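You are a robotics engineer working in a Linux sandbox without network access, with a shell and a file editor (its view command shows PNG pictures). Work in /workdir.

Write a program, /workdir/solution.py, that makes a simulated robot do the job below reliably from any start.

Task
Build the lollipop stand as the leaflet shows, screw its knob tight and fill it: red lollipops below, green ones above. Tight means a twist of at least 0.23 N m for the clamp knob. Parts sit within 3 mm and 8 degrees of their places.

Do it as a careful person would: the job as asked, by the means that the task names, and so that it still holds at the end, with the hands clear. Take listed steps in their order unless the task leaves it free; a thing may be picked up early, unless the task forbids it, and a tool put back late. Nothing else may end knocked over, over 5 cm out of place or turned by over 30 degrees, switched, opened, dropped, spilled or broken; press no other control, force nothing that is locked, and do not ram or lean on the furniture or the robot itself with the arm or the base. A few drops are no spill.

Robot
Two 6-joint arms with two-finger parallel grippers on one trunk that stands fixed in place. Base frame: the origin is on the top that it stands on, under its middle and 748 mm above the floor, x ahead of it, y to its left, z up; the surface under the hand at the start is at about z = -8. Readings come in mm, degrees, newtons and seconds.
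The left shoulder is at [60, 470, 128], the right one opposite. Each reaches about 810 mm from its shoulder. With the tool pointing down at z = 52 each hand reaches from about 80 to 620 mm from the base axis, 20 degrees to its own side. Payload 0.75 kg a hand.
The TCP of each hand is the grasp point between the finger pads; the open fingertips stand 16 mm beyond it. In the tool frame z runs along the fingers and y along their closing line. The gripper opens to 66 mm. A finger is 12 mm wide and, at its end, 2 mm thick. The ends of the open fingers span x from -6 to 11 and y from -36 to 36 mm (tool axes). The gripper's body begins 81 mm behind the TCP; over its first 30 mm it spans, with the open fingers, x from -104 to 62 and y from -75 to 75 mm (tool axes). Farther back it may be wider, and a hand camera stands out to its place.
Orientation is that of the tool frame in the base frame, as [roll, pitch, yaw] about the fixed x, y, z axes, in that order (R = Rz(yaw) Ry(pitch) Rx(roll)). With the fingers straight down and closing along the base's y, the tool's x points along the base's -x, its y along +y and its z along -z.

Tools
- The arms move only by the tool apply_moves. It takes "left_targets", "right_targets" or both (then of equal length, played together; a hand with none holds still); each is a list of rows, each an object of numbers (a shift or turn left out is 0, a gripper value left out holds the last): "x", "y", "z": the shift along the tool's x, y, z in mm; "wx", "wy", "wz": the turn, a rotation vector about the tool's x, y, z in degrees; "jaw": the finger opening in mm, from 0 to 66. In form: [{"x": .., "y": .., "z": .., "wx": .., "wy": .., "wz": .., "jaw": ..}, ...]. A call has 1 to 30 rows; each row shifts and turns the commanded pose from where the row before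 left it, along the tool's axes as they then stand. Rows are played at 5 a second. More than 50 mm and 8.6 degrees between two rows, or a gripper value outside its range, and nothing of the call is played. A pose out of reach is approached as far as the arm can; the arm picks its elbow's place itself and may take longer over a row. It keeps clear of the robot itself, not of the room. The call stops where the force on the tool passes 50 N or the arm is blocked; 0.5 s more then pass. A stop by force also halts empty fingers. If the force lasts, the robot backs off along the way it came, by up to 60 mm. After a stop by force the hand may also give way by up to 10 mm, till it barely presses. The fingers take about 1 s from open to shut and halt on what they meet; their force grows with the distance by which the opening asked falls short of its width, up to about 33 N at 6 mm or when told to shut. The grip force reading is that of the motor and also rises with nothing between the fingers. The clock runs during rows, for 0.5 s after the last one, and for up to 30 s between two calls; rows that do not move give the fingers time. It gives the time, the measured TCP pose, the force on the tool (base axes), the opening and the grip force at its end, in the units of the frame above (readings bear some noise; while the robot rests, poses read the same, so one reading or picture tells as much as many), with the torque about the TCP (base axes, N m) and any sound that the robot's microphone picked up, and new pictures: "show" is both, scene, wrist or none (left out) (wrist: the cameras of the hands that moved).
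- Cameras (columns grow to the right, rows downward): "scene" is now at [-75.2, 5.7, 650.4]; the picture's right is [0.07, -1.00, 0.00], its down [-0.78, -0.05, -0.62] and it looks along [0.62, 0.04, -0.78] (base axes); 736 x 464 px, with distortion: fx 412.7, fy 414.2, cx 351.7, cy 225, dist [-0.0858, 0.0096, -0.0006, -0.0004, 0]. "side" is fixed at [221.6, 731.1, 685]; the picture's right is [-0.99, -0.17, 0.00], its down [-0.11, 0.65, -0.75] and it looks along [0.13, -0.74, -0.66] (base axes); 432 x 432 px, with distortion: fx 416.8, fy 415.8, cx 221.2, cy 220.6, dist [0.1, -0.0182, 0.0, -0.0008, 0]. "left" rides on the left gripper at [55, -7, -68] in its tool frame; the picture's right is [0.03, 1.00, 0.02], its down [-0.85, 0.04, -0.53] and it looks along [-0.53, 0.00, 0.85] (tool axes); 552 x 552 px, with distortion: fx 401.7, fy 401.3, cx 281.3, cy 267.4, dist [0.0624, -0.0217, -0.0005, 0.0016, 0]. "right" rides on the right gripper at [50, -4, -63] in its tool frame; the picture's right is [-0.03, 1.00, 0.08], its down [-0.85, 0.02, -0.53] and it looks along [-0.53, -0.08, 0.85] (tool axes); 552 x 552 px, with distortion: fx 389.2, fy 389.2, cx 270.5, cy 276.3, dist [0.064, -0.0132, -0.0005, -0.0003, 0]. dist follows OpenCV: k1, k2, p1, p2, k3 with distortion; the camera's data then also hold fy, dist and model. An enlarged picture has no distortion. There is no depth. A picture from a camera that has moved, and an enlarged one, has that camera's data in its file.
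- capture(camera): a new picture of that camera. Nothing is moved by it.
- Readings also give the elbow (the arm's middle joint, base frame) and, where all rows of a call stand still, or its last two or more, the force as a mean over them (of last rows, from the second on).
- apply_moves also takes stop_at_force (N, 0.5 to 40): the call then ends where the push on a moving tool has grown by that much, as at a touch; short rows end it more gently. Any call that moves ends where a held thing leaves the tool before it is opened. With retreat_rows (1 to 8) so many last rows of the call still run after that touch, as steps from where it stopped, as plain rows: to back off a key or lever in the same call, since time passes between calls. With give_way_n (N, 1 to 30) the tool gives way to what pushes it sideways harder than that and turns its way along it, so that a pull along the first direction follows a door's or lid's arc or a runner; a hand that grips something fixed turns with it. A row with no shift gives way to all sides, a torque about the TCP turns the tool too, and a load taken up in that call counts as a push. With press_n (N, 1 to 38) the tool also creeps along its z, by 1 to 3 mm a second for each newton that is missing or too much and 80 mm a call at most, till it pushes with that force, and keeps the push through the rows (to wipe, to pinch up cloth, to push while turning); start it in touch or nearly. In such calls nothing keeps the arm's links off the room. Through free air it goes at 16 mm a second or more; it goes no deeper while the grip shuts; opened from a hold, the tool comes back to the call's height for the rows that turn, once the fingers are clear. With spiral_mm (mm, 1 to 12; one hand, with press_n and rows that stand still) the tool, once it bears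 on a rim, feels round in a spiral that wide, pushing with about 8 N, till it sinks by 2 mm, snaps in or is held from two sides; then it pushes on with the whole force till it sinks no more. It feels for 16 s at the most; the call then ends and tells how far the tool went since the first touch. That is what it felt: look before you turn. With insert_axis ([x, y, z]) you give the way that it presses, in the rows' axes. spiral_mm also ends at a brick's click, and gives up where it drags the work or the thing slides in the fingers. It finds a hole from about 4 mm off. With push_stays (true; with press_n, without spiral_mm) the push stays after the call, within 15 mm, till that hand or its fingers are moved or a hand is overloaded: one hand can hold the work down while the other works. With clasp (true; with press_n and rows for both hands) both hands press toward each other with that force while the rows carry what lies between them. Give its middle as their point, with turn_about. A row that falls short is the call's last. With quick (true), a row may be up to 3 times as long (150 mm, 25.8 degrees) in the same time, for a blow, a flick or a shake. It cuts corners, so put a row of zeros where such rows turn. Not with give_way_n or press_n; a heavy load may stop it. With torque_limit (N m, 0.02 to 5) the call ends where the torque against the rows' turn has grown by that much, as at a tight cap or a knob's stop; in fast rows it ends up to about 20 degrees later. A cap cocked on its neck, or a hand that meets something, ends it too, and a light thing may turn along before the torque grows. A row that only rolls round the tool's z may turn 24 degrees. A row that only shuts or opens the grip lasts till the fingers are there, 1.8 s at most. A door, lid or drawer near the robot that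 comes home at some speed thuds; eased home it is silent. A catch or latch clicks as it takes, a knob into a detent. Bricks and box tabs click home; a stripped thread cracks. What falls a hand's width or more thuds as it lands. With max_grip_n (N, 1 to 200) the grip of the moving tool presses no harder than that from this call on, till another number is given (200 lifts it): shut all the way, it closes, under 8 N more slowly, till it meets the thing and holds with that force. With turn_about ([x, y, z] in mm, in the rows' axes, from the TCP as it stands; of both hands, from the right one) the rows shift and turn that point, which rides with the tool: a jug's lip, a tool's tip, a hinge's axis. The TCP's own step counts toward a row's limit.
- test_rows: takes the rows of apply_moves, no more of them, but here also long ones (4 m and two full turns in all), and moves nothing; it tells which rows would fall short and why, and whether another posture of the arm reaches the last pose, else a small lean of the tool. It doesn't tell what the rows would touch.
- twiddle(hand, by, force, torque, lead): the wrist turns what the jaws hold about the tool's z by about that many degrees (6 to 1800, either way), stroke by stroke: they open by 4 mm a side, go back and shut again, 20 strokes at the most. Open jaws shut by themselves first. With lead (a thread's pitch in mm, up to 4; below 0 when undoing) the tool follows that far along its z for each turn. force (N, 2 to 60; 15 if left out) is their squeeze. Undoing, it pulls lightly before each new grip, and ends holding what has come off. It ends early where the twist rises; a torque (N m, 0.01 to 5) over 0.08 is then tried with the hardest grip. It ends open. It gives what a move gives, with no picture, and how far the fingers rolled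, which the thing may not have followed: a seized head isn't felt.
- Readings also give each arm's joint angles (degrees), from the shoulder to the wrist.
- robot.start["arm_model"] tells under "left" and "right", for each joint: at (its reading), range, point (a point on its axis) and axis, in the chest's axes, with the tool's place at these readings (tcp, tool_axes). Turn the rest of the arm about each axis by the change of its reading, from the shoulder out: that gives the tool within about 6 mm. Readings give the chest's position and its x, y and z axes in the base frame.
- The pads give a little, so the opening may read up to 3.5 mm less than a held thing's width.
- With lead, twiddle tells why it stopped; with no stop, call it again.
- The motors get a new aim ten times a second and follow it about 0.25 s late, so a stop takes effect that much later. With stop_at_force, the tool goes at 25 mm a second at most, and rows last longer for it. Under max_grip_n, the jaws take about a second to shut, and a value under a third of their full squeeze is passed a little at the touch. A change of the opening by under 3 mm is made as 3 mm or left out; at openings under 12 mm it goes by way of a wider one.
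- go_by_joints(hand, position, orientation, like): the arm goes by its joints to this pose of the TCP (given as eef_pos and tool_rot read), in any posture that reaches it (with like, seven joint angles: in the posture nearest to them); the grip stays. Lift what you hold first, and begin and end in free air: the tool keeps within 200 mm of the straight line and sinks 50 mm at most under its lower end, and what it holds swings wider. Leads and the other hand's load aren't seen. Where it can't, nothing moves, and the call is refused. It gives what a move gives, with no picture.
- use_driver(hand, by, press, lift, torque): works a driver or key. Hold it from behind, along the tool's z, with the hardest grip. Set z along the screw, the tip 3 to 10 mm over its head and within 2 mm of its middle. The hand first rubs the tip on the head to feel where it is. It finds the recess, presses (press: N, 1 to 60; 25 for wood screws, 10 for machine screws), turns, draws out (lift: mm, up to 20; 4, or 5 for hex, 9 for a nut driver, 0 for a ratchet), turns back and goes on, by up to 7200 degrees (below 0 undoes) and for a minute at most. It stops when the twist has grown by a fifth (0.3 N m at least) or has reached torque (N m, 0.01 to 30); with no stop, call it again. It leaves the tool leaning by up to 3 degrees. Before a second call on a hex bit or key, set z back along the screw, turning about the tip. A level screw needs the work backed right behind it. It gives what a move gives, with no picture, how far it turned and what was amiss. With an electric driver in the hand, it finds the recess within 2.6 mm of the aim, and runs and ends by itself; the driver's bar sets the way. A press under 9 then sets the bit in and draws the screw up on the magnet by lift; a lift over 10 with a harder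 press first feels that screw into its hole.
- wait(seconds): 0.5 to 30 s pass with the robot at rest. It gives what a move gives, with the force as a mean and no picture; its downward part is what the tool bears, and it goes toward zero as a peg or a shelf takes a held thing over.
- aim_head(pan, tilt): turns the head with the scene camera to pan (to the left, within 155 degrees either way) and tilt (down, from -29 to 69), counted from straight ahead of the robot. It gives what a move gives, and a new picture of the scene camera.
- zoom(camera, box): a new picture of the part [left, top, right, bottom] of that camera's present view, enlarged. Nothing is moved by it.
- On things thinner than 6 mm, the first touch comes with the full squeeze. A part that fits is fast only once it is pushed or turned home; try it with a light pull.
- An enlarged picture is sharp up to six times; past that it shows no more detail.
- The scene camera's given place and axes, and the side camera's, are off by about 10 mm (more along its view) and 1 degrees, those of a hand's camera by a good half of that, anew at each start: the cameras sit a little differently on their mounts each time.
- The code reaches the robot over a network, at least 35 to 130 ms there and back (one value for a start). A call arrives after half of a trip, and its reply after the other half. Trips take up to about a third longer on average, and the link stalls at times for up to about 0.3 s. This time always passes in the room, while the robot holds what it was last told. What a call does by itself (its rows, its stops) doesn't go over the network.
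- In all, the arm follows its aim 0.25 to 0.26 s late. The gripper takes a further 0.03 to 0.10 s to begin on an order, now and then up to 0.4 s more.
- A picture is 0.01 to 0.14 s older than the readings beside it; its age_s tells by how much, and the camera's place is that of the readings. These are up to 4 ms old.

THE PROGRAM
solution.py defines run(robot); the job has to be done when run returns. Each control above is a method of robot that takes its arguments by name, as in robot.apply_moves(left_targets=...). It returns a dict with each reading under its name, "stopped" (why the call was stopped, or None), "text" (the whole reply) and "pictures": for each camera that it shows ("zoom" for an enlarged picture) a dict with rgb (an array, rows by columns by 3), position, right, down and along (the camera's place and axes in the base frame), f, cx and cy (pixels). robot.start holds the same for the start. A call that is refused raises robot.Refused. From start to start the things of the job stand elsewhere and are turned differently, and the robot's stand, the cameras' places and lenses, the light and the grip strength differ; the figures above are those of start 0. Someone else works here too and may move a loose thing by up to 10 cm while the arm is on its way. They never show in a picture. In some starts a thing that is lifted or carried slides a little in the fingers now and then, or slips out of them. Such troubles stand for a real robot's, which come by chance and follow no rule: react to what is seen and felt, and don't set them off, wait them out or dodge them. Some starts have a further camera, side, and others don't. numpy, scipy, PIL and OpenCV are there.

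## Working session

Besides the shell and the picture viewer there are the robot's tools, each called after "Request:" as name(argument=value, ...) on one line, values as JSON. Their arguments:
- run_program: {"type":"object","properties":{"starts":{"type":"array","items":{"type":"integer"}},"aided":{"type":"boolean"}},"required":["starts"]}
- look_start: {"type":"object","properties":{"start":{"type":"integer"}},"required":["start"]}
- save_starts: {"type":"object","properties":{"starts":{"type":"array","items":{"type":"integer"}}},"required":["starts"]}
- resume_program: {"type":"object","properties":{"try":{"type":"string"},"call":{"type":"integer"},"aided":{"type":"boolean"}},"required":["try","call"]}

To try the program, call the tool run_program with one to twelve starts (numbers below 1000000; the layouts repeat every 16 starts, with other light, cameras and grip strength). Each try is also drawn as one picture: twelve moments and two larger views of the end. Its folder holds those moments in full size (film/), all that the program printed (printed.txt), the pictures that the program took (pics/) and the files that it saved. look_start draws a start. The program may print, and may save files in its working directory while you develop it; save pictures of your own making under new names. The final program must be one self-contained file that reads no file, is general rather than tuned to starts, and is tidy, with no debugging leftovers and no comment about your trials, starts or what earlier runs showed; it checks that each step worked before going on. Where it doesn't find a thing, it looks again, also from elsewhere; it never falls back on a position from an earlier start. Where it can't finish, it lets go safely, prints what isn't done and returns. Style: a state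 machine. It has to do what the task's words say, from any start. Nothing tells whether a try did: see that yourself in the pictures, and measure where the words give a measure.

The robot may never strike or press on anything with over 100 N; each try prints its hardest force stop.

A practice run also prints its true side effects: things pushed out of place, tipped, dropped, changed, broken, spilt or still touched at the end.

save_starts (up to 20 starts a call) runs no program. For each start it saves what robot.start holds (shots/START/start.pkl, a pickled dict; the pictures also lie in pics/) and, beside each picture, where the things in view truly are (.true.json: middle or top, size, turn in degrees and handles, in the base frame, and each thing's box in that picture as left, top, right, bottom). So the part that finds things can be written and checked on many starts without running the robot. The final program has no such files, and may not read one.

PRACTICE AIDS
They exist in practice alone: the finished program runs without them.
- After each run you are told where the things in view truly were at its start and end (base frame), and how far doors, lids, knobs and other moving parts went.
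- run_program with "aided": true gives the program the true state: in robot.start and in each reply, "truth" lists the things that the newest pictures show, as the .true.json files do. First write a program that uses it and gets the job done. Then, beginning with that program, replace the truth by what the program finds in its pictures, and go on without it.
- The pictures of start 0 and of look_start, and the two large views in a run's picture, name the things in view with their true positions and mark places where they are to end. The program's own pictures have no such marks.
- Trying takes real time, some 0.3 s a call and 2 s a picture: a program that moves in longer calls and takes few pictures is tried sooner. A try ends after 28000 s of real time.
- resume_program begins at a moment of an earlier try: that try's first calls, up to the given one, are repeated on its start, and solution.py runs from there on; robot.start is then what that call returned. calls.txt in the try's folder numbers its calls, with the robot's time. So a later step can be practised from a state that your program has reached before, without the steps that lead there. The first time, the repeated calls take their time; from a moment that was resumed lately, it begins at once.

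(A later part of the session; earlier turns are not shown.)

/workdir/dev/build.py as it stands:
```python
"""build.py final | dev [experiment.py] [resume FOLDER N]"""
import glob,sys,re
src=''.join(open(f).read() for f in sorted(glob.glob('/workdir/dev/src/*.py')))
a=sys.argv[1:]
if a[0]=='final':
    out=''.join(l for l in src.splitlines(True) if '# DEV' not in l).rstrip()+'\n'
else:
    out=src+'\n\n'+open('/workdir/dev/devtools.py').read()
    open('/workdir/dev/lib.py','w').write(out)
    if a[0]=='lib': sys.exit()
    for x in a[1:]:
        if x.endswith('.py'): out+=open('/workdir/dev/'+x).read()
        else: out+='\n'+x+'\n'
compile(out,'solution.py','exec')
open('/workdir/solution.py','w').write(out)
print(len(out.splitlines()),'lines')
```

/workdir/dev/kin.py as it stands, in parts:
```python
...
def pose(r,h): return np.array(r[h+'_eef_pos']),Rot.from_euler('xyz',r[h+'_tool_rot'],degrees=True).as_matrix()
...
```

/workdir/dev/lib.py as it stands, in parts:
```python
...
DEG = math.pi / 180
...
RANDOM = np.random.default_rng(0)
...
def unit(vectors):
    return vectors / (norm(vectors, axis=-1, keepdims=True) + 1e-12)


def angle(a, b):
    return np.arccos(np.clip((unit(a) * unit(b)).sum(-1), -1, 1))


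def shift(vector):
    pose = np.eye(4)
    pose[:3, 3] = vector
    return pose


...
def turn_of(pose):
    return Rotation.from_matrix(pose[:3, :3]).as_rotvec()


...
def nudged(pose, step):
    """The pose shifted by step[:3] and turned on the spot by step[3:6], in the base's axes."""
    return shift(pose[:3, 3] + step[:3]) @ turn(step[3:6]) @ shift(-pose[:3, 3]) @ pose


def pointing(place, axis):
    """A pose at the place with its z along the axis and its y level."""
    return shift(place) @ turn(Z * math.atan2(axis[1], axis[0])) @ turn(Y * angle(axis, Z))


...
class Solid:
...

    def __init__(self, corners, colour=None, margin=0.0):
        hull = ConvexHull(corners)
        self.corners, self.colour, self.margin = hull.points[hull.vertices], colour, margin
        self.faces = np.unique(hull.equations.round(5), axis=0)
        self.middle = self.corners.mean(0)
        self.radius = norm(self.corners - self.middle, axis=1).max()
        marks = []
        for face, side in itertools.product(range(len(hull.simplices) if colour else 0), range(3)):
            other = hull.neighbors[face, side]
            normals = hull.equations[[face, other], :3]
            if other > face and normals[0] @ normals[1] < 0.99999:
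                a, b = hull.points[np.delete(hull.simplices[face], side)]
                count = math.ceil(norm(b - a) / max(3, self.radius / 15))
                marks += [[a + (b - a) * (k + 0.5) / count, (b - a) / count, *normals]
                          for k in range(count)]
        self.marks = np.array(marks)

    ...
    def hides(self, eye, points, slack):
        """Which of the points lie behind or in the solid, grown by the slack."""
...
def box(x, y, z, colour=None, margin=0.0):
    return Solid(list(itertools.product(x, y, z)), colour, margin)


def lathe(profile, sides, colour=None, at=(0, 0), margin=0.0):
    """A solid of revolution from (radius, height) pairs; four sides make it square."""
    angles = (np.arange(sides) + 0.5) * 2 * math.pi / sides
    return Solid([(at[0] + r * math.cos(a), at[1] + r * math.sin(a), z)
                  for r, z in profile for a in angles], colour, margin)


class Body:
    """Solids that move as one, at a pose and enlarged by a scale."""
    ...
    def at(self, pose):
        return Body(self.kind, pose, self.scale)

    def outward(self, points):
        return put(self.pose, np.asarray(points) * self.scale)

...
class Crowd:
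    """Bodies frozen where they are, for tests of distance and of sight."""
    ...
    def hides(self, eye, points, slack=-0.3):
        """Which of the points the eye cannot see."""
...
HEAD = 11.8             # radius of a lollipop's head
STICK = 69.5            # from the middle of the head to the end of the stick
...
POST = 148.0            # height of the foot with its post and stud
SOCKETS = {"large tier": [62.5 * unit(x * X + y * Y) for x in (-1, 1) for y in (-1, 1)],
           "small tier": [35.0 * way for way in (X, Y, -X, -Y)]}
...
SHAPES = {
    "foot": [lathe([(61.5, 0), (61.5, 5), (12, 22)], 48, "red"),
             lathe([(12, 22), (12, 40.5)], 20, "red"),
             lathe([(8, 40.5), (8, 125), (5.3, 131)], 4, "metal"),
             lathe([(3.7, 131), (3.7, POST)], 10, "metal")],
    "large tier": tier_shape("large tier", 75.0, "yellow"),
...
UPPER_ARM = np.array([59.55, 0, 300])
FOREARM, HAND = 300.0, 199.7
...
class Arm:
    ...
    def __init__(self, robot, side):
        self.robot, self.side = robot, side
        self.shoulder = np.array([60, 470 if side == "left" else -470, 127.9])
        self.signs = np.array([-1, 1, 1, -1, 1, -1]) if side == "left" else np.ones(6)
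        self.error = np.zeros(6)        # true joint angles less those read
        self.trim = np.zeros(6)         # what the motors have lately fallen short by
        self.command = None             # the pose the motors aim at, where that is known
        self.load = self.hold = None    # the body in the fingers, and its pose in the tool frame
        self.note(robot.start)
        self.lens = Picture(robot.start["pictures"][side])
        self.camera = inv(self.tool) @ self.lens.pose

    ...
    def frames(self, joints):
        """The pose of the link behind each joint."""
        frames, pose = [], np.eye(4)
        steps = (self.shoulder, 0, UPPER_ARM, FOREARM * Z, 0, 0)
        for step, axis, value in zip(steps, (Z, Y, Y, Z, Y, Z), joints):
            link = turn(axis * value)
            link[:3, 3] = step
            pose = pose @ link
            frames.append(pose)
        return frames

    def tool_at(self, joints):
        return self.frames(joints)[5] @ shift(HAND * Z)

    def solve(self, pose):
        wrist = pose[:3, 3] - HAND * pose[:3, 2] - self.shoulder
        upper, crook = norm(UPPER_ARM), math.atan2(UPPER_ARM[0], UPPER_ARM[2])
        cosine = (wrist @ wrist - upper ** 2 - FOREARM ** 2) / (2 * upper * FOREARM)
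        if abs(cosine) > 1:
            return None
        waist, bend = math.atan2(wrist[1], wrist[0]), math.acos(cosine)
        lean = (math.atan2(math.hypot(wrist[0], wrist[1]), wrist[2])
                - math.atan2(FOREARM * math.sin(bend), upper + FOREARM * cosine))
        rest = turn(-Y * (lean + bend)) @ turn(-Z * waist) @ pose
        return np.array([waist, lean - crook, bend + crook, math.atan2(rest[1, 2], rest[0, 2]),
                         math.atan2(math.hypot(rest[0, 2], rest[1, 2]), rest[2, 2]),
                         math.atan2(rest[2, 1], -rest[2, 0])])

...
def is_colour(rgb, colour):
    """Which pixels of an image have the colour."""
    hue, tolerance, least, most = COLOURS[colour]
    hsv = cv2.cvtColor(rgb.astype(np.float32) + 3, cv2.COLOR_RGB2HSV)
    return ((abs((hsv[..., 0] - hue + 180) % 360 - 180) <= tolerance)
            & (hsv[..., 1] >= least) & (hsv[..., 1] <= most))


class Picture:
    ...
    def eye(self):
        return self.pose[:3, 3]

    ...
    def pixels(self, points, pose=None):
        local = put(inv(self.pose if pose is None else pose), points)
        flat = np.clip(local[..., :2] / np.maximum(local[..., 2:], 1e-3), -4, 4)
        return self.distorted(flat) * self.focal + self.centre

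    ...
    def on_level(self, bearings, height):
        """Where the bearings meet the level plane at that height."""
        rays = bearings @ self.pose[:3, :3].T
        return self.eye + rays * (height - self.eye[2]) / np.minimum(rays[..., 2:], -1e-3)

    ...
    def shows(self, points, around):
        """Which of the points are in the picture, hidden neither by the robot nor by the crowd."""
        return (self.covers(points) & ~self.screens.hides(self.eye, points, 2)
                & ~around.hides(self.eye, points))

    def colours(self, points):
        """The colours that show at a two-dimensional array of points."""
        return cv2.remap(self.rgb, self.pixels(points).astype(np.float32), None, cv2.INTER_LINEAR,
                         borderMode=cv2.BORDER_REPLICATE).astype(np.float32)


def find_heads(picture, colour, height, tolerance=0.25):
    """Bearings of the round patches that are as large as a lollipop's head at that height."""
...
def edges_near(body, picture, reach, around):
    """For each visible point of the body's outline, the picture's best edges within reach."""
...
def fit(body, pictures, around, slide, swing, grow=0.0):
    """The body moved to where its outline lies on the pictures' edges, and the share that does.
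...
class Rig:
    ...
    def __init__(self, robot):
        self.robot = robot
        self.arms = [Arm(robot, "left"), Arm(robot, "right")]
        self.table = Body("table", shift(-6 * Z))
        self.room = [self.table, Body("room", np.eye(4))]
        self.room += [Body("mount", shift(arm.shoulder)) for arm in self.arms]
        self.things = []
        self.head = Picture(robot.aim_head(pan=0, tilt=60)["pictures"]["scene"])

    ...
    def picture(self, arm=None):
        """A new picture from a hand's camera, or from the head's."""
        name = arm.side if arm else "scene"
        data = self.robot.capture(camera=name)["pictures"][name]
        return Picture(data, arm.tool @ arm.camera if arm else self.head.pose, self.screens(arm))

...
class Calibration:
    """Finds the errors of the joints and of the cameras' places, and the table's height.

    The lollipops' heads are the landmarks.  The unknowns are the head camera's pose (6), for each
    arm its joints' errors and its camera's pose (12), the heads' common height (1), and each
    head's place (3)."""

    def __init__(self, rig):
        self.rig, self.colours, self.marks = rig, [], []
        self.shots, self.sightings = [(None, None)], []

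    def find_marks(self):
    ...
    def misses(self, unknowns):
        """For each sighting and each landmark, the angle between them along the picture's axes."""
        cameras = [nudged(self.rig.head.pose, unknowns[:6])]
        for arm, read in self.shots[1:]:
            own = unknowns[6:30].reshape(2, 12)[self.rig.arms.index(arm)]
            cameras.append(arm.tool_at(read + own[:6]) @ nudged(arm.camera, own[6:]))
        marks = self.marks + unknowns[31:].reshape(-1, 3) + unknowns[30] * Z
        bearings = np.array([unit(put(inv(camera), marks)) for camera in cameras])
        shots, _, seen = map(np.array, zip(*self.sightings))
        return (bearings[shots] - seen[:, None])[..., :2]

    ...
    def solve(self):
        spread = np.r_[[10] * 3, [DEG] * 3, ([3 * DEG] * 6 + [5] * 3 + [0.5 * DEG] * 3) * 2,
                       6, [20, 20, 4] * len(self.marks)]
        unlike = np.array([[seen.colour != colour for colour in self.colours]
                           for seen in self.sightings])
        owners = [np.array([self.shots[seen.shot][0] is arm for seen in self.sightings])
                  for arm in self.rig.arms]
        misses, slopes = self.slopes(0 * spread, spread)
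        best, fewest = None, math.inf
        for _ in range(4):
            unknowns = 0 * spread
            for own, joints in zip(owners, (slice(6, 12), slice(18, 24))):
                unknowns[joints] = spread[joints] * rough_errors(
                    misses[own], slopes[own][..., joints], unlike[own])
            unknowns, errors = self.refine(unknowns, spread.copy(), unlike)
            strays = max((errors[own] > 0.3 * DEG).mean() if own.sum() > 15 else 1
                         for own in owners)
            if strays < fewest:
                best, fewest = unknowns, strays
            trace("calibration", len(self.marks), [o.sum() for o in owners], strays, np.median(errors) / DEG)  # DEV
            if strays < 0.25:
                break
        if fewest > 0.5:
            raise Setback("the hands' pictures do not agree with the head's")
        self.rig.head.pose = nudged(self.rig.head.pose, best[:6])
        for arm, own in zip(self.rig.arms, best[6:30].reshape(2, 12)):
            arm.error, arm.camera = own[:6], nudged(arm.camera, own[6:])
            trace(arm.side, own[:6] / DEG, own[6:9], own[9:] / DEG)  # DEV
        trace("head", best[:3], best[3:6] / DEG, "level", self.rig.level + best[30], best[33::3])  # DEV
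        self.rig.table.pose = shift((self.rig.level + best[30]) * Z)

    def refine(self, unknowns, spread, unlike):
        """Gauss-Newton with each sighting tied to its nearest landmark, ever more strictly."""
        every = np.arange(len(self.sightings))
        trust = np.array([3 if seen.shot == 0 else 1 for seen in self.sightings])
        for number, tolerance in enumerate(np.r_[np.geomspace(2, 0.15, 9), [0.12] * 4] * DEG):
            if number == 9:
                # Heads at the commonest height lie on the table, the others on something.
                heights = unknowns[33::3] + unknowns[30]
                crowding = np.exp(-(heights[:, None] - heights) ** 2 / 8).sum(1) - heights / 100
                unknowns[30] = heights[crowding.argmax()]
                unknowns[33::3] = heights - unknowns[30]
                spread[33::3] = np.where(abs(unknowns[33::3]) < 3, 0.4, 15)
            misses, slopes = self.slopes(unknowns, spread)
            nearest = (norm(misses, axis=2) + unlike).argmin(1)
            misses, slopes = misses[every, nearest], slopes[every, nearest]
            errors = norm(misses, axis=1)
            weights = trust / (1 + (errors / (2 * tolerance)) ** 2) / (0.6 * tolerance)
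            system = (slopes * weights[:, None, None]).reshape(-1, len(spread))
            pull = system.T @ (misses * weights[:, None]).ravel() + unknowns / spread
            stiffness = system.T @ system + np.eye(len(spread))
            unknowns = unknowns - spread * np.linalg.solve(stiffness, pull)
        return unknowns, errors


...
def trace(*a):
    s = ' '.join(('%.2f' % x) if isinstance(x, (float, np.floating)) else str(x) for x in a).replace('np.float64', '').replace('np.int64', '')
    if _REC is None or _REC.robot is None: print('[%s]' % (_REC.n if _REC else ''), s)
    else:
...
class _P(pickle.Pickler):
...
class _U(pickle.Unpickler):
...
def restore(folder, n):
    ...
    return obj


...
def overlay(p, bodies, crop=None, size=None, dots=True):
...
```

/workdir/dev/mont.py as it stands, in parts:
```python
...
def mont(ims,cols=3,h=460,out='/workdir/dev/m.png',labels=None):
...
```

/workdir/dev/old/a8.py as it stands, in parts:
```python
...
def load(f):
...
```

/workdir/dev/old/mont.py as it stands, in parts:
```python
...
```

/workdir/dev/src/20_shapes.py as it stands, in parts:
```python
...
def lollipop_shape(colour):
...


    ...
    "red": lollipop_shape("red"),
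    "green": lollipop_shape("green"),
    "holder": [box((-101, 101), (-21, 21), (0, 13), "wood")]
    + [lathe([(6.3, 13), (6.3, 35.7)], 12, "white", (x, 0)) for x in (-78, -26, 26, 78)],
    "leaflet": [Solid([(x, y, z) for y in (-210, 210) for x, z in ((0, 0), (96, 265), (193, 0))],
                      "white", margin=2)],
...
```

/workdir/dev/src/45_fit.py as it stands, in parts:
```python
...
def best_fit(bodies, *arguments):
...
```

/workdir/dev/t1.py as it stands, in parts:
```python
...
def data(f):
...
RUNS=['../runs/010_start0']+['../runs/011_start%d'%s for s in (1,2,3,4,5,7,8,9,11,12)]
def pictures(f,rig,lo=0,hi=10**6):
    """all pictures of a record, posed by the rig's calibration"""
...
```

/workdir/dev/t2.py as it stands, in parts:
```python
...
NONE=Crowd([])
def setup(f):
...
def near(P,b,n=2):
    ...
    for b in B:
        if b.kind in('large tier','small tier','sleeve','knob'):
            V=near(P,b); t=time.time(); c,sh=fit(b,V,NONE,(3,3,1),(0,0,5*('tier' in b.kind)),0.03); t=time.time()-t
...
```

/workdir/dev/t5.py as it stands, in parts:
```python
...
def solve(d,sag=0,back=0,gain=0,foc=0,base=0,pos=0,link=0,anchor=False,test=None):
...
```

```bash
cd /workdir/dev && cat > ed.py <<'E'
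import glob
def sub(a,b,n=1):
    hits=[f for f in sorted(glob.glob('/workdir/dev/src/*.py')) if a in open(f).read()]
    c=sum(open(f).read().count(a) for f in hits)
    assert c==n or (n is None and c),'%d hits for: %s'%(c,a[:90])
    for f in hits: s=open(f).read(); open(f,'w').write(s.replace(a,b))
def between(a,z,b):
    """replaces from a up to (not including) z"""
    hits=[f for f in sorted(glob.glob('/workdir/dev/src/*.py')) if a in open(f).read()]
    assert len(hits)==1 and open(hits[0]).read().count(a)==1,'hits %s for: %s'%(hits,a[:90])
    s=open(hits[0]).read(); i=s.index(a); j=s.index(z,i+len(a)) if z else len(s); open(hits[0],'w').write(s[:i]+b+s[j:])
E
python3 - <<'E'
from ed import *
sub('''self.shoulder = np.array([60, 470 if side == "left" else -470, 127.9])''','''self.shoulder = shift([60, 470 if side == "left" else -470, 127.9])''')
sub('''        frames, pose = [], np.eye(4)
        steps = (self.shoulder, 0, UPPER_ARM''','''        frames, pose = [], self.shoulder
        steps = (0, 0, UPPER_ARM''')
sub('''        wrist = pose[:3, 3] - HAND * pose[:3, 2] - self.shoulder
''','''        pose = inv(self.shoulder) @ pose
        wrist = pose[:3, 3] - HAND * pose[:3, 2]
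''')
sub('Body("mount", shift(arm.shoulder))','Body("mount", arm.shoulder)')
between('''    The lollipops' heads are the landmarks.''','''    def __init__''','''    The lollipops' heads are the landmarks.  The unknowns are, for each arm, its joints' errors,
    its camera's pose and its shoulder's pose (2 x 18), then the head camera's pose (6), the
    landmarks' common height (1), and each landmark's place (3)."""

''')
between('''        cameras = [nudged(self.rig.head.pose, unknowns[:6])]''','''        bearings = ''','''        cameras = [nudged(self.rig.head.pose, unknowns[36:42])]
        for arm, read in self.shots[1:]:
            joints, camera, shoulder = unknowns[:36].reshape(2, 3, 6)[self.rig.arms.index(arm)]
            cameras.append(nudged(arm.shoulder, shoulder) @ inv(arm.shoulder)
                           @ arm.tool_at(read + joints) @ nudged(arm.camera, camera))
        marks = self.marks + unknowns[43:].reshape(-1, 3) + unknowns[42] * Z
''')
between('''        spread = np.r_[[10] * 3, [DEG] * 3, (''','''        unlike = ''','''        of_arm = np.repeat([3 * DEG, 3 * DEG, 5, 0.5 * DEG, 4, 0.3 * DEG], 3)
        spread = np.r_[of_arm, of_arm, [10] * 3, [DEG] * 3, 6, [20, 20, 4] * len(self.marks)]
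''')
sub("(slice(6, 12), slice(18, 24))","(slice(0, 6), slice(18, 24))")
between('''        self.rig.head.pose = nudged(self.rig.head.pose, best[:6])''','''    def refine''','''        for arm, (joints, camera, shoulder) in zip(self.rig.arms, best[:36].reshape(2, 3, 6)):
            arm.error = joints
            arm.camera, arm.shoulder = nudged(arm.camera, camera), nudged(arm.shoulder, shoulder)
            trace(arm.side, joints / DEG, camera[:3], camera[3:] / DEG, shoulder[:3])  # DEV
        self.rig.head.pose = nudged(self.rig.head.pose, best[36:42])
        self.rig.table.pose = shift((self.rig.level + best[42]) * Z)
        trace("head", best[36:39], best[39:42] / DEG, "level", self.rig.level, best[45::3])  # DEV

''')
sub("unknowns[33::3]","unknowns[45::3]",None); sub("unknowns[30]","unknowns[42]",None); sub("spread[33::3]","spread[45::3]")
E
python3 build.py lib; python3 - <<'E'
from t1 import *
for f in RUNS:
    ns=data(f); c=restore(f,ns[0])
    for a in c.rig.arms: a.shoulder=shift(a.shoulder)
    c.solve(); c.rig.things=[]; c.rig.head.screens=Crowd([])
    lib._P(open(f+'/rec/state%04d.pkl'%ns[1],'wb')).dump((c.rig,RANDOM.bit_generator.state))
E
cat > t6.py <<'E'
from t2 import *
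ims=[]
for f in (RUNS[4],RUNS[9]):
    rig,P,T,B,ns=setup(f); P=pictures(f,rig,1)
    for k,r,h in (('foot',95,70),('holder',110,10)):
        b=[b for b,t in zip(B,T) if b.kind==k and t['tilt']==0][0]
        V=near(P,b,5); c,sh=fit(b,V,NONE,(4,4,0),(0,0,3),0); print(k,c.place-b.place,sh,turn_of(c.pose@inv(b.pose))[2]/DEG)
        if k=='foot':
            V=[p for p in P if p.arm and p.shows(c.outward(np.array([0*Z,POST*Z])),NONE).all()]; V.sort(key=lambda p:unit(p.eye-c.place)[2]); V=[V[0],V[-1]]
        ims+=[overlay(p,[c],(c.place+h*Z,r),480) for p in V[:2]]
mont(ims,4,480)
E
python3 t6.py
```

```text
foot [2.9  0.98 0.  ] 0.33889493761872547 0.1514949636191417
holder [0.81 1.63 0.  ] 0.315026739942999 -0.011340523686633061
foot [-0.77 -3.59  0.  ] 0.3773391931373775 -0.9088573280382161
holder [-1.36 -2.    0.  ] 0.34501214281409215 0.28764448759421757
```

View /workdir/dev/m.png

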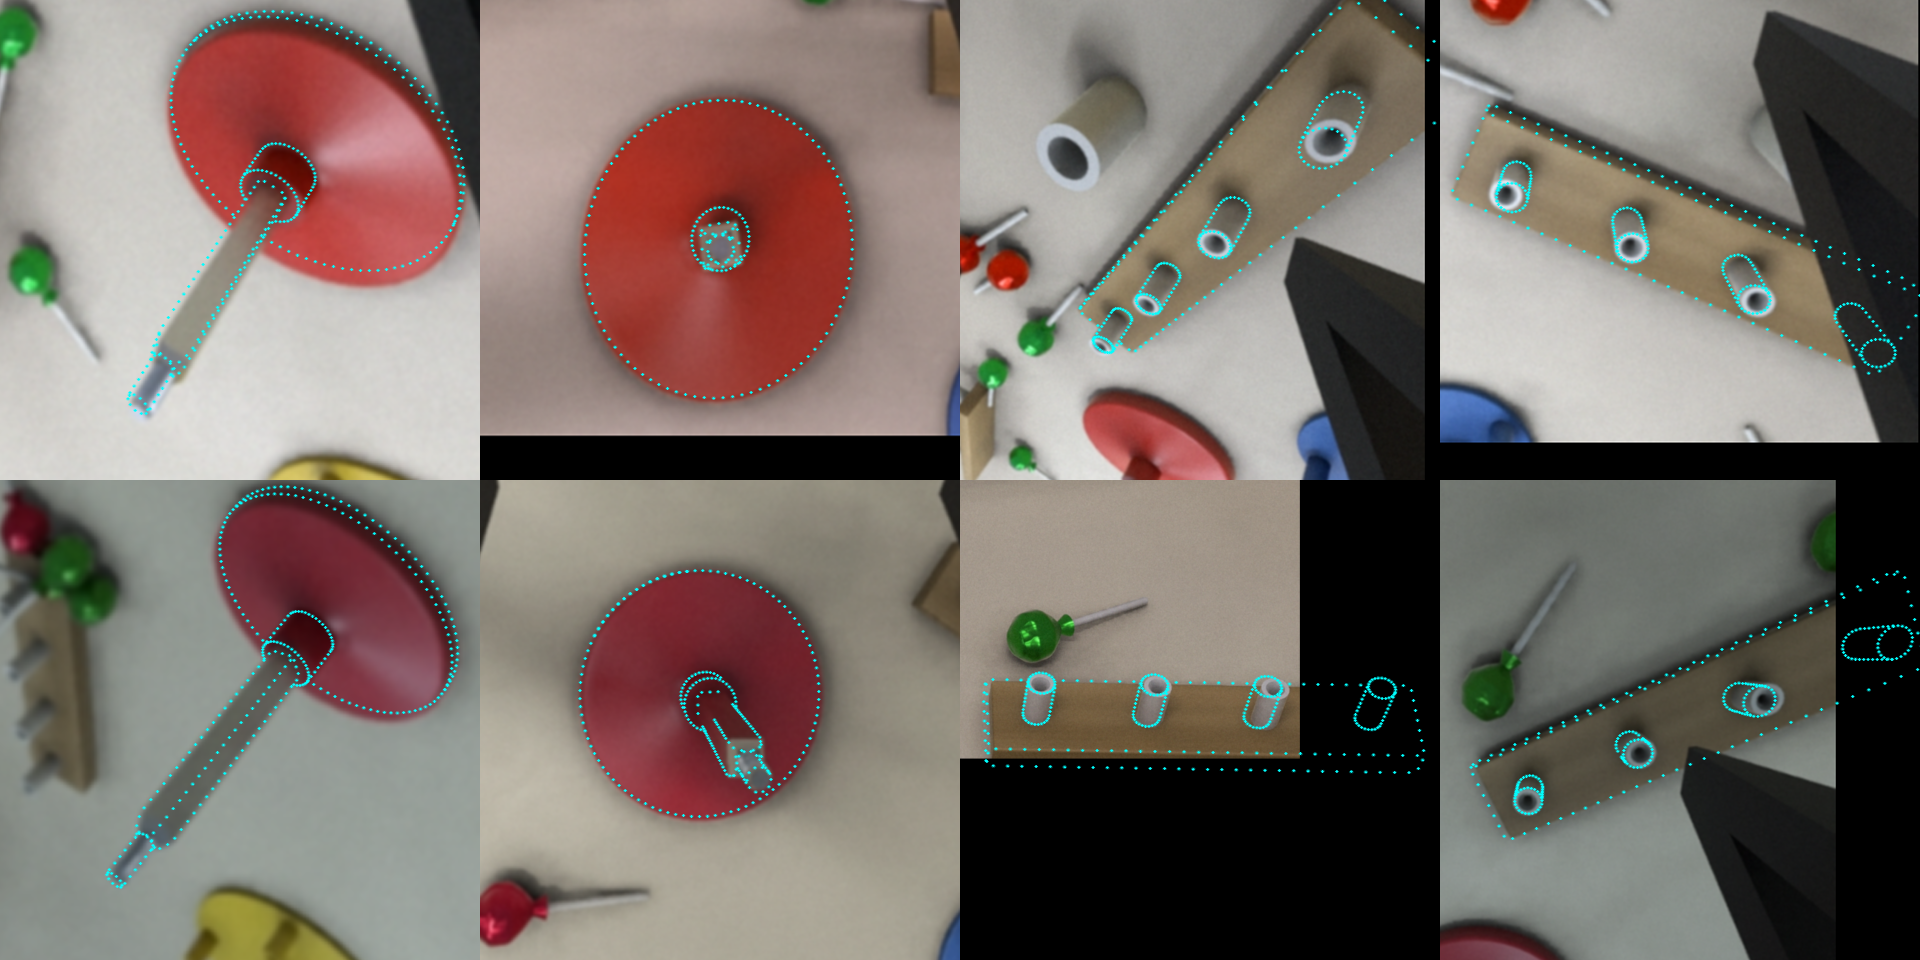

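```bash
cd /workdir/dev && cat >> src/45_fit.py <<'E'
def stick_support(lollipop, picture, ways, around):
    """For each way from the head, how much the picture looks like a wrapper and a stick there."""
    stations = np.r_[16, 19, np.linspace(25, STICK - 2, 10), STICK + 4] * lollipop.scale
    points = lollipop.place + ways[:, None] * stations[:, None]
    across = unit(np.cross(ways, lollipop.place - picture.eye))[:, None]
    middle, left, right = (picture.colours(points + side * across) for side in (0, -3.6, 3.6))
    contrast = np.log((middle + 15) / (left + 15)) * np.log((middle + 15) / (right + 15))
    support = np.tanh(np.sqrt(np.maximum(contrast.sum(2), 0)) / 0.2) * is_colour(middle, "white")
    support[:, :2] = is_colour(middle[:, :2], lollipop.kind)
    head = Crowd([Body(lollipop.kind + " head", lollipop.pose, lollipop.scale)])
    points = points.reshape(-1, 3)
    seen = picture.shows(points, around) & ~head.hides(picture.eye, 2 * points - picture.eye, 1)
    return ((support - 0.3) * seen.reshape(support.shape)) @ np.r_[1.5, 1.5, [1] * 10, -1]


def fit_lollipop(guesses, pictures, around, slide, ways):
    """A lollipop's pose from guesses at its head and the ways in which its stick may point."""
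    kind, scale = guesses[0].kind, guesses[0].scale
    heads = [Body(kind + " head", guess.pose, scale) for guess in guesses]
    lollipop = Body(kind, best_fit(heads, pictures, around, slide, 0)[0].pose, scale)
    ways = ways(lollipop.place)
    support = sum(stick_support(lollipop, picture, ways, around) for picture in pictures)
    trials = []
    for _ in range(3):
        way = ways[support.argmax()]
        trials.append(lollipop.at(pointing(lollipop.place, -way)))
        support[angle(ways, way) < 8 * DEG] = -math.inf
    return best_fit(trials, pictures, around, np.minimum(slide, 0.7), 2)


def all_ways(count=6000):
    """Unit vectors spread evenly over the sphere."""
    heights, turns = np.linspace(-1, 1, count), np.arange(count) * math.pi * (3 - math.sqrt(5))
    return np.c_[np.sqrt(1 - heights ** 2)[:, None] * np.c_[np.cos(turns), np.sin(turns)], heights]


E
python3 build.py lib; cat > t7.py <<'E'
from t2 import *
W=all_ways(); items={}; ims=[]
for f in RUNS:
    rig,P,T,B,ns=setup(f); PA=pictures(f,rig,1); S=[p for p in P if p.name=='capture' and not p.arm][0]; o=[]
    C=Crowd([b for b,t in zip(B,T) if b.kind not in('red','green') and t['tilt']==0])
    def crop(V,b,r):
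        out=[]
        for p in V:
            import copy; q=copy.copy(p); u=p.pixels(b.place+r*np.array(list(itertools.product((-1,1),repeat=3)))); lo=np.clip(u.min(0),0,p.size-9).astype(int); hi=np.clip(u.max(0),lo+8,p.size).astype(int)
            q.rgb=p.rgb[lo[1]:hi[1],lo[0]:hi[0]].copy(); q.centre=p.centre-lo; q.size=hi-lo; out.append(q)
        return out
    for col in('red','green'):
        for h in find_heads(S,col,rig.level+HEAD,.3):
            G=[Body(col,shift(S.on_level(h,rig.level+HEAD*B[0].scale+z)),B[0].scale) for z in (0,7,14,21,28)]; V=near(P,G[0],2); t=time.time()
            c,sh=fit_lollipop(G,V,C,2.5,lambda p:W[p[2]+W[:,2]*STICK>rig.level-2]); t=time.time()-t
            e=min((c.outward(-28.5*Z)-x['centre'] for x in T if col in x['name']),key=norm); o.append('%s%.0f/%.2f'%(col[0],norm(e),sh))
            if norm(e)<8 and sh>.4: items.setdefault('lolli',[]).append((c,crop(V,c,80)))
            if f==RUNS[4] and len(ims)<8: ims+=[overlay(p,[c],(c.outward(-28*Z),44),480) for p in V]
    print(f[-2:],*o,'%.2f'%t)
    for b,t in zip(B,T):
        if b.kind in('red','green','leaflet') or t['tilt']: continue
        V=near(PA,b,6 if b.kind in('foot','holder') else 3); c,sh=fit(b,V,NONE,(4,4,1),(0,0,2)); items.setdefault(b.kind,[]).append((c,crop(V,c,dict(foot=150,holder=110).get(b.kind,80))))
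lib._P(open('items.pkl','wb')).dump(items)
mont(ims,4,480)
E
python3 t7.py
```

```text
Traceback (most recent call last):
  File "/workdir/dev/t7.py", line 15, in <module>
    c,sh=fit_lollipop(G,V,C,2.5,lambda p:W[p[2]+W[:,2]*STICK>rig.level-2]); t=time.time()-t
         ~~~~~~~~~~~~^^^^^^^^^^^^^^^^^^^^^^^^^^^^^^^^^^^^^^^^^^^^^^^^^^^^^
  File "/workdir/dev/lib.py", line 682, in fit_lollipop
    heads = [Body(kind + " head", guess.pose, scale) for guess in guesses]
             ~~~~^^^^^^^^^^^^^^^^^^^^^^^^^^^^^^^^^^^
  File "/workdir/dev/lib.py", line 137, in __init__
    self.kind, self.pose, self.scale, self.solids = kind, pose, scale, SHAPES[kind]
                                                                       ~~~~~~^^^^^^
KeyError: 'red head'
```

View /workdir/dev/m.png

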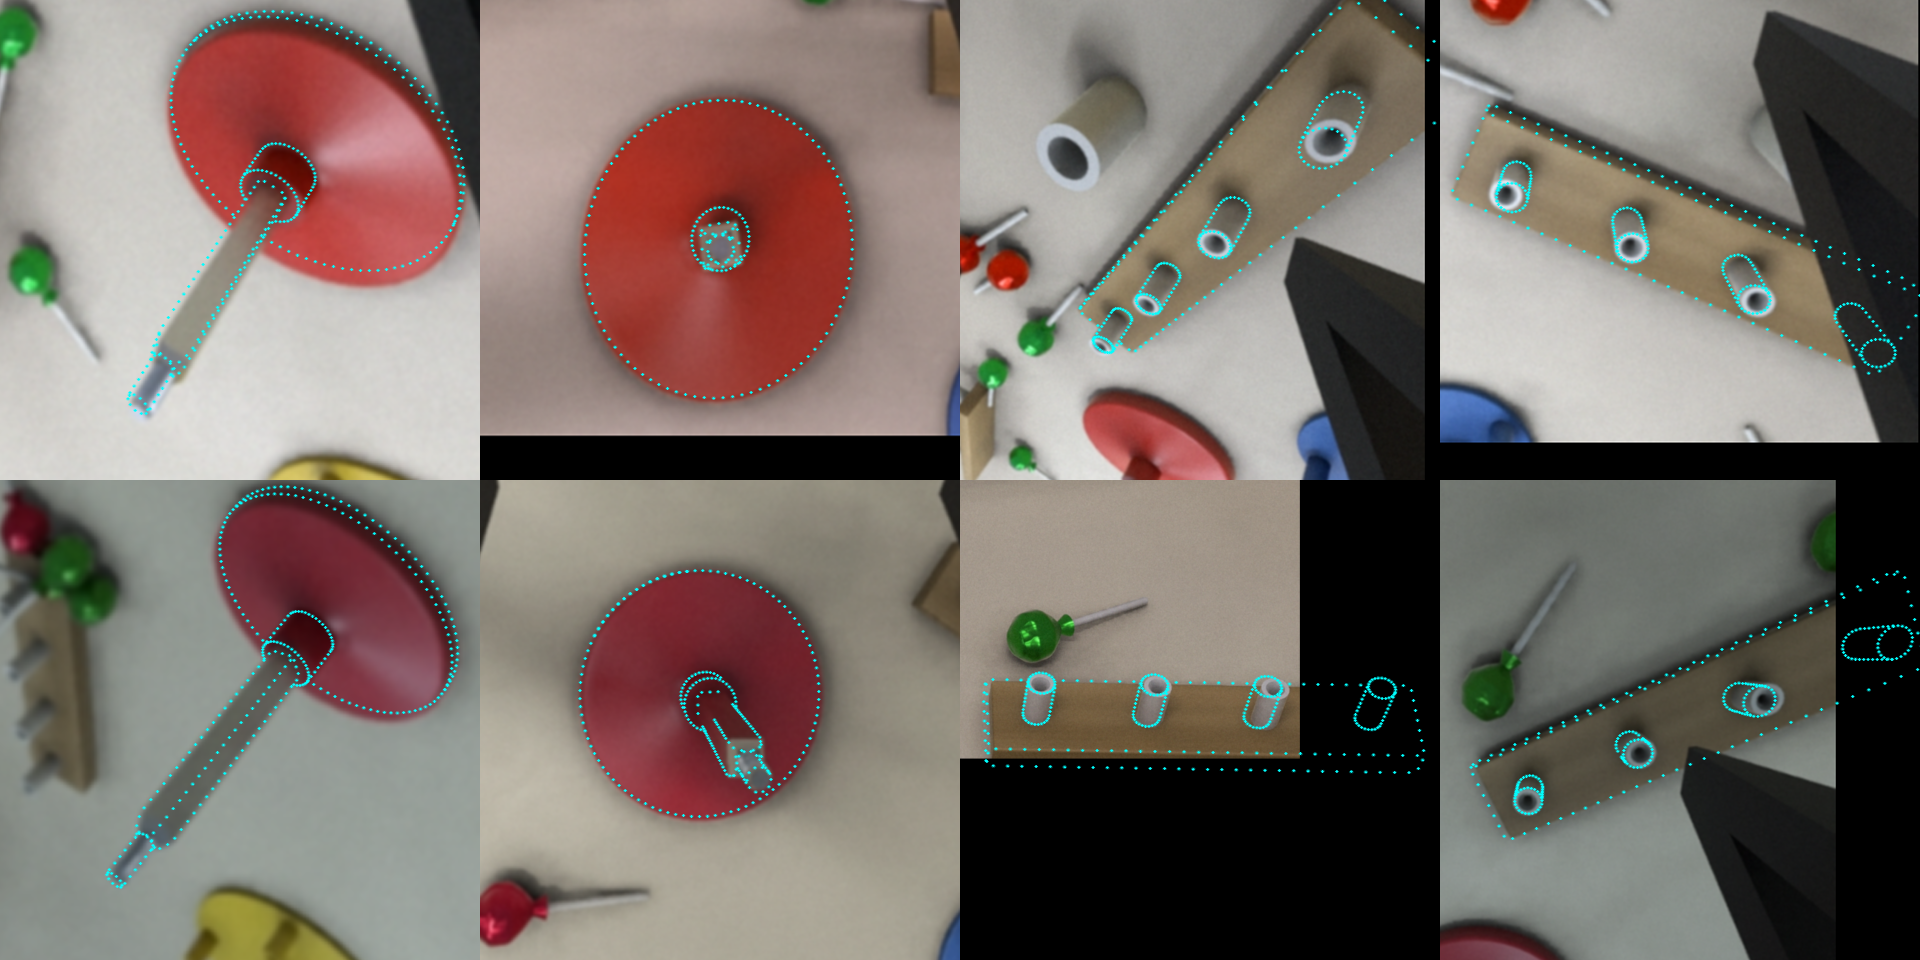

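```bash
cd /workdir/dev && python3 - <<'E'
from ed import *
sub('''    "green": lollipop_shape("green"),
''','''    "green": lollipop_shape("green"),
    "red head": lollipop_shape("red")[:1],
    "green head": lollipop_shape("green")[:1],
''')
E
python3 build.py lib; python3 t7.py
```

```text
t0 r4/0.49 r4/0.58 r4/0.60 r4/0.51 g6/0.50 g4/0.59 g5/0.55 g5/0.62 0.25Traceback (most recent call last):
  File "/workdir/dev/t7.py", line 15, in <module>
    c,sh=fit_lollipop(G,V,C,2.5,lambda p:W[p[2]+W[:,2]*STICK>rig.level-2]); t=time.time()-t
         ~~~~~~~~~~~~^^^^^^^^^^^^^^^^^^^^^^^^^^^^^^^^^^^^^^^^^^^^^^^^^^^^^
  File "/workdir/dev/lib.py", line 690, in fit_lollipop
    way = ways[support.argmax()]
               ^^^^^^^^^^^^^^
AttributeError: 'int' object has no attribute 'argmax'
```

```bash
cd /workdir/dev && sed -i 's/V=near(P,G\[0\],2); t=time.time()/V=near(P,G[0],2); t=time.time()\n            if len(V)<2: continue/; s/c.outward(-28.5\*Z)-x/c.outward(-24*Z)-x/; s/norm(e)<8 and/norm(e)<12 and/' t7.py && python3 t7.py
```

```text
t0 r8/0.49 r7/0.58 r8/0.60 r7/0.51 g8/0.50 g1/0.59 g8/0.55 g8/0.62 0.30
t1 r4/0.42 r8/0.53 r6/0.50 r2/0.59 g3/0.48 g10/0.55 g5/0.45 g40/0.39 0.21
t2 r5/0.53 r7/0.47 r10/0.51 r9/0.49 g5/0.46 g5/0.60 g3/0.58 g8/0.53 0.31
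t3 r7/0.63 r6/0.54 r5/0.43 r10/0.64 g7/0.64 g8/0.61 g4/0.56 g9/0.68 0.22
t4 r7/0.58 r10/0.60 r4/0.64 r7/0.54 g1/0.51 g6/0.55 g9/0.56 g4/0.53 0.30
t5 r3/0.48 r9/0.57 r8/0.63 r8/0.40 g2/0.70 g6/0.34 g6/0.56 g4/0.55 0.21
t7 r3/0.50 r8/0.67 r17/0.42 r5/0.53 g12/0.50 g11/0.56 g7/0.60 g10/0.60 0.20
t8 r10/0.47 r3/0.59 r7/0.60 r8/0.60 g5/0.46 g3/0.55 g6/0.62 g9/0.54 0.23
t9 r5/0.52 r3/0.60 r5/0.50 r6/0.45 g5/0.52 g6/0.61 g5/0.50 g7/0.58 0.23
11 r5/0.57 r9/0.56 r2/0.55 r9/0.56 g7/0.55 g6/0.56 g1/0.51 g5/0.54 0.31
12 r9/0.46 r8/0.48 r3/0.54 g11/0.45 g9/0.57 g10/0.56 g4/0.44 0.26
```

View /workdir/dev/m.png

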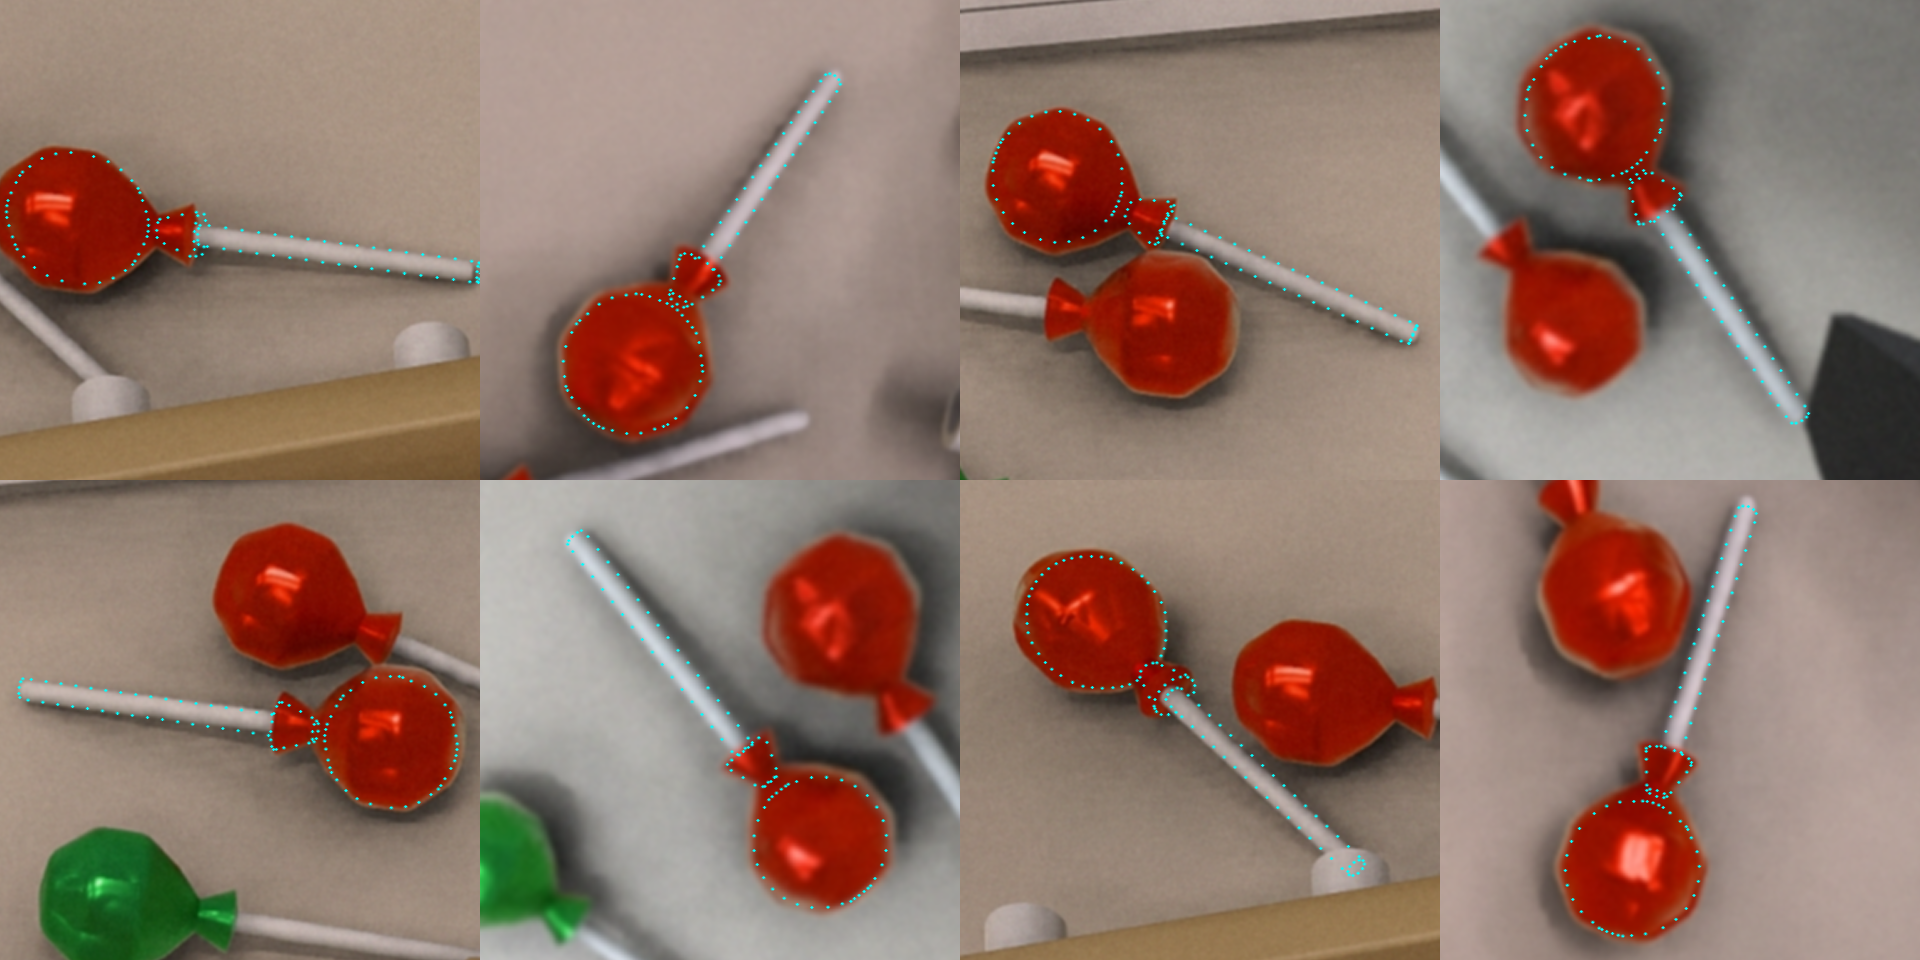

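```bash
cd /workdir/dev && cat > t8.py <<'E'
from t2 import *
I=lib._U(open('items.pkl','rb')).load()
def tier(col,ways):
    def mk(R,D,h,H,q,r,S,o,m):
        s=[lathe([(R,0),(R,D)],48,col),lathe([(h,D),(h,H)],24,col),lathe([(q,H-.1),(q,H)],4,'hole')]
        for w in ways: s+=[lathe([(o,D),(o,S)],14,col,r*unit(w)),lathe([(m,S-.1),(m,S)],10,'hole',r*unit(w))]
        return s
    return mk
def lolli(col,r1,z1,r2,z2,r3,z3,r4,z4,z5,k,kz,s,L): return [lathe([(r1,z1),(r2,z2),(r3,z3),(r4,-z4),(2.3,-z5)],14,col),lathe([(2.3,-z5),(k,-kz)],8,col),lathe([(s,-L),(s,-kz)],10,'white')]
M={'large tier':(tier('yellow',SOCKETS['large tier']),dict(R=75,D=4,h=15,H=27,q=8.6,r=62.5,S=27,o=6,m=4)),
'small tier':(tier('blue',SOCKETS['small tier']),dict(R=45,D=4,h=15,H=27,q=8.6,r=35,S=27,o=6,m=4)),
'foot':(lambda R,D,c,cz,C,p,pz,t,tz,s,H:[lathe([(R,0),(R,D),(c,cz)],48,'red'),lathe([(c,cz),(c,C)],20,'red'),lathe([(p,C),(p,pz),(t,tz)],4,'metal'),lathe([(s,tz),(s,H)],10,'metal')],dict(R=61.5,D=9,c=12,cz=22,C=40.5,p=8,pz=125,t=5.3,tz=131,s=3.7,H=148)),
'sleeve':(lambda R,H,r:[lathe([(R,0),(R,H)],24,'white'),lathe([(r,H-.1),(r,H)],16,'hole')],dict(R=13.4,H=40.5,r=8.8)),
'knob':(lambda R,z,r,H:[lathe([(R,0),(R,z),(r,H)],24,'black')],dict(R=15.3,z=20,r=12.5,H=27)),
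'holder':(lambda L,W,D,r,H,p:[box((-L,L),(-W,W),(0,D),'wood')]+[lathe([(r,D),(r,H)],12,'white',(x*p,0)) for x in(-1.5,-.5,.5,1.5)],dict(L=101,W=21,D=13,r=6.3,H=35.7,p=53)),
'lolli':(lolli,dict(r1=5,z1=11.5,r2=10.5,z2=7,r3=12.5,z3=0,r4=10.5,z4=6.5,z5=14.5,k=4.5,kz=21,s=1.85,L=69.5))}
for k in sys.argv[1:]:
    mk,p=M[k]; items=I[k][:30]
    def setshape(p):
        if k=='lolli':
            for c in('red','green'): SHAPES[c]=mk(c,**p)
        else: SHAPES[k]=mk(**p)
    def sc(p):
        setshape(p); o=[]
        for b,V in items:
            for v in V:
                e=edges_near(b.at(b.pose),v,2,NONE)
                if e: o.append((e.worth/(1+(e.offsets/.8)**2)**2).max(1).mean()/(e.worth.max(1).mean()+1e-6))
        return np.mean(o)
    for it in range(3):
        setshape(p); items=[(fit(b.at(b.pose),V,NONE,.6,.7 if k=='lolli' else (0,0,.5))[0],V) for b,V in items]
        for n in p:
            if n=='z3': continue
            d=np.array([-2,-1,0,1,2])*(.5,.3,.15)[it]; s=[sc({**p,n:p[n]+x}) for x in d]; p[n]=round(float(p[n]+d[np.argmax(s)]),2)
    print(k,p,sc(p))
E
(OMP_NUM_THREADS=1 python3 t8.py 'large tier' 'small tier' sleeve knob holder & OMP_NUM_THREADS=1 python3 t8.py foot lolli; wait)
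```

```text
foot {'R': 61.5, 'D': 9.45, 'c': 12.8, 'cz': 21.5, 'C': 38.6, 'p': 8.15, 'pz': 126.1, 't': 4.4, 'tz': 130.5, 's': 3.7, 'H': 146.4} 0.5664226427203094
lolli {'r1': 4.65, 'z1': 11.35, 'r2': 10.0, 'z2': 7.0, 'r3': 12.0, 'z3': 0, 'r4': 10.5, 'z4': 6.2, 'z5': 14.95, 'k': 5.65, 'kz': 20.85, 's': 1.7, 'L': 69.5} 0.6648339930825954
large tier {'R': 74.85, 'D': 4.45, 'h': 15.15, 'H': 26.85, 'q': 8.6, 'r': 63.5, 'S': 25.7, 'o': 6.15, 'm': 4.35} 0.6020428874108623
small tier {'R': 45.0, 'D': 4.15, 'h': 15.3, 'H': 26.55, 'q': 8.3, 'r': 35.5, 'S': 25.1, 'o': 6.3, 'm': 4.3} 0.6411147337134194
sleeve {'R': 13.55, 'H': 40.5, 'r': 8.8} 0.6602575622534403
knob {'R': 14.8, 'z': 21.75, 'r': 11.75, 'H': 26.5} 0.6014427067532448
holder {'L': 100.65, 'W': 20.85, 'D': 13.0, 'r': 6.6, 'H': 35.7, 'p': 54.0} 0.5967471260813808
```

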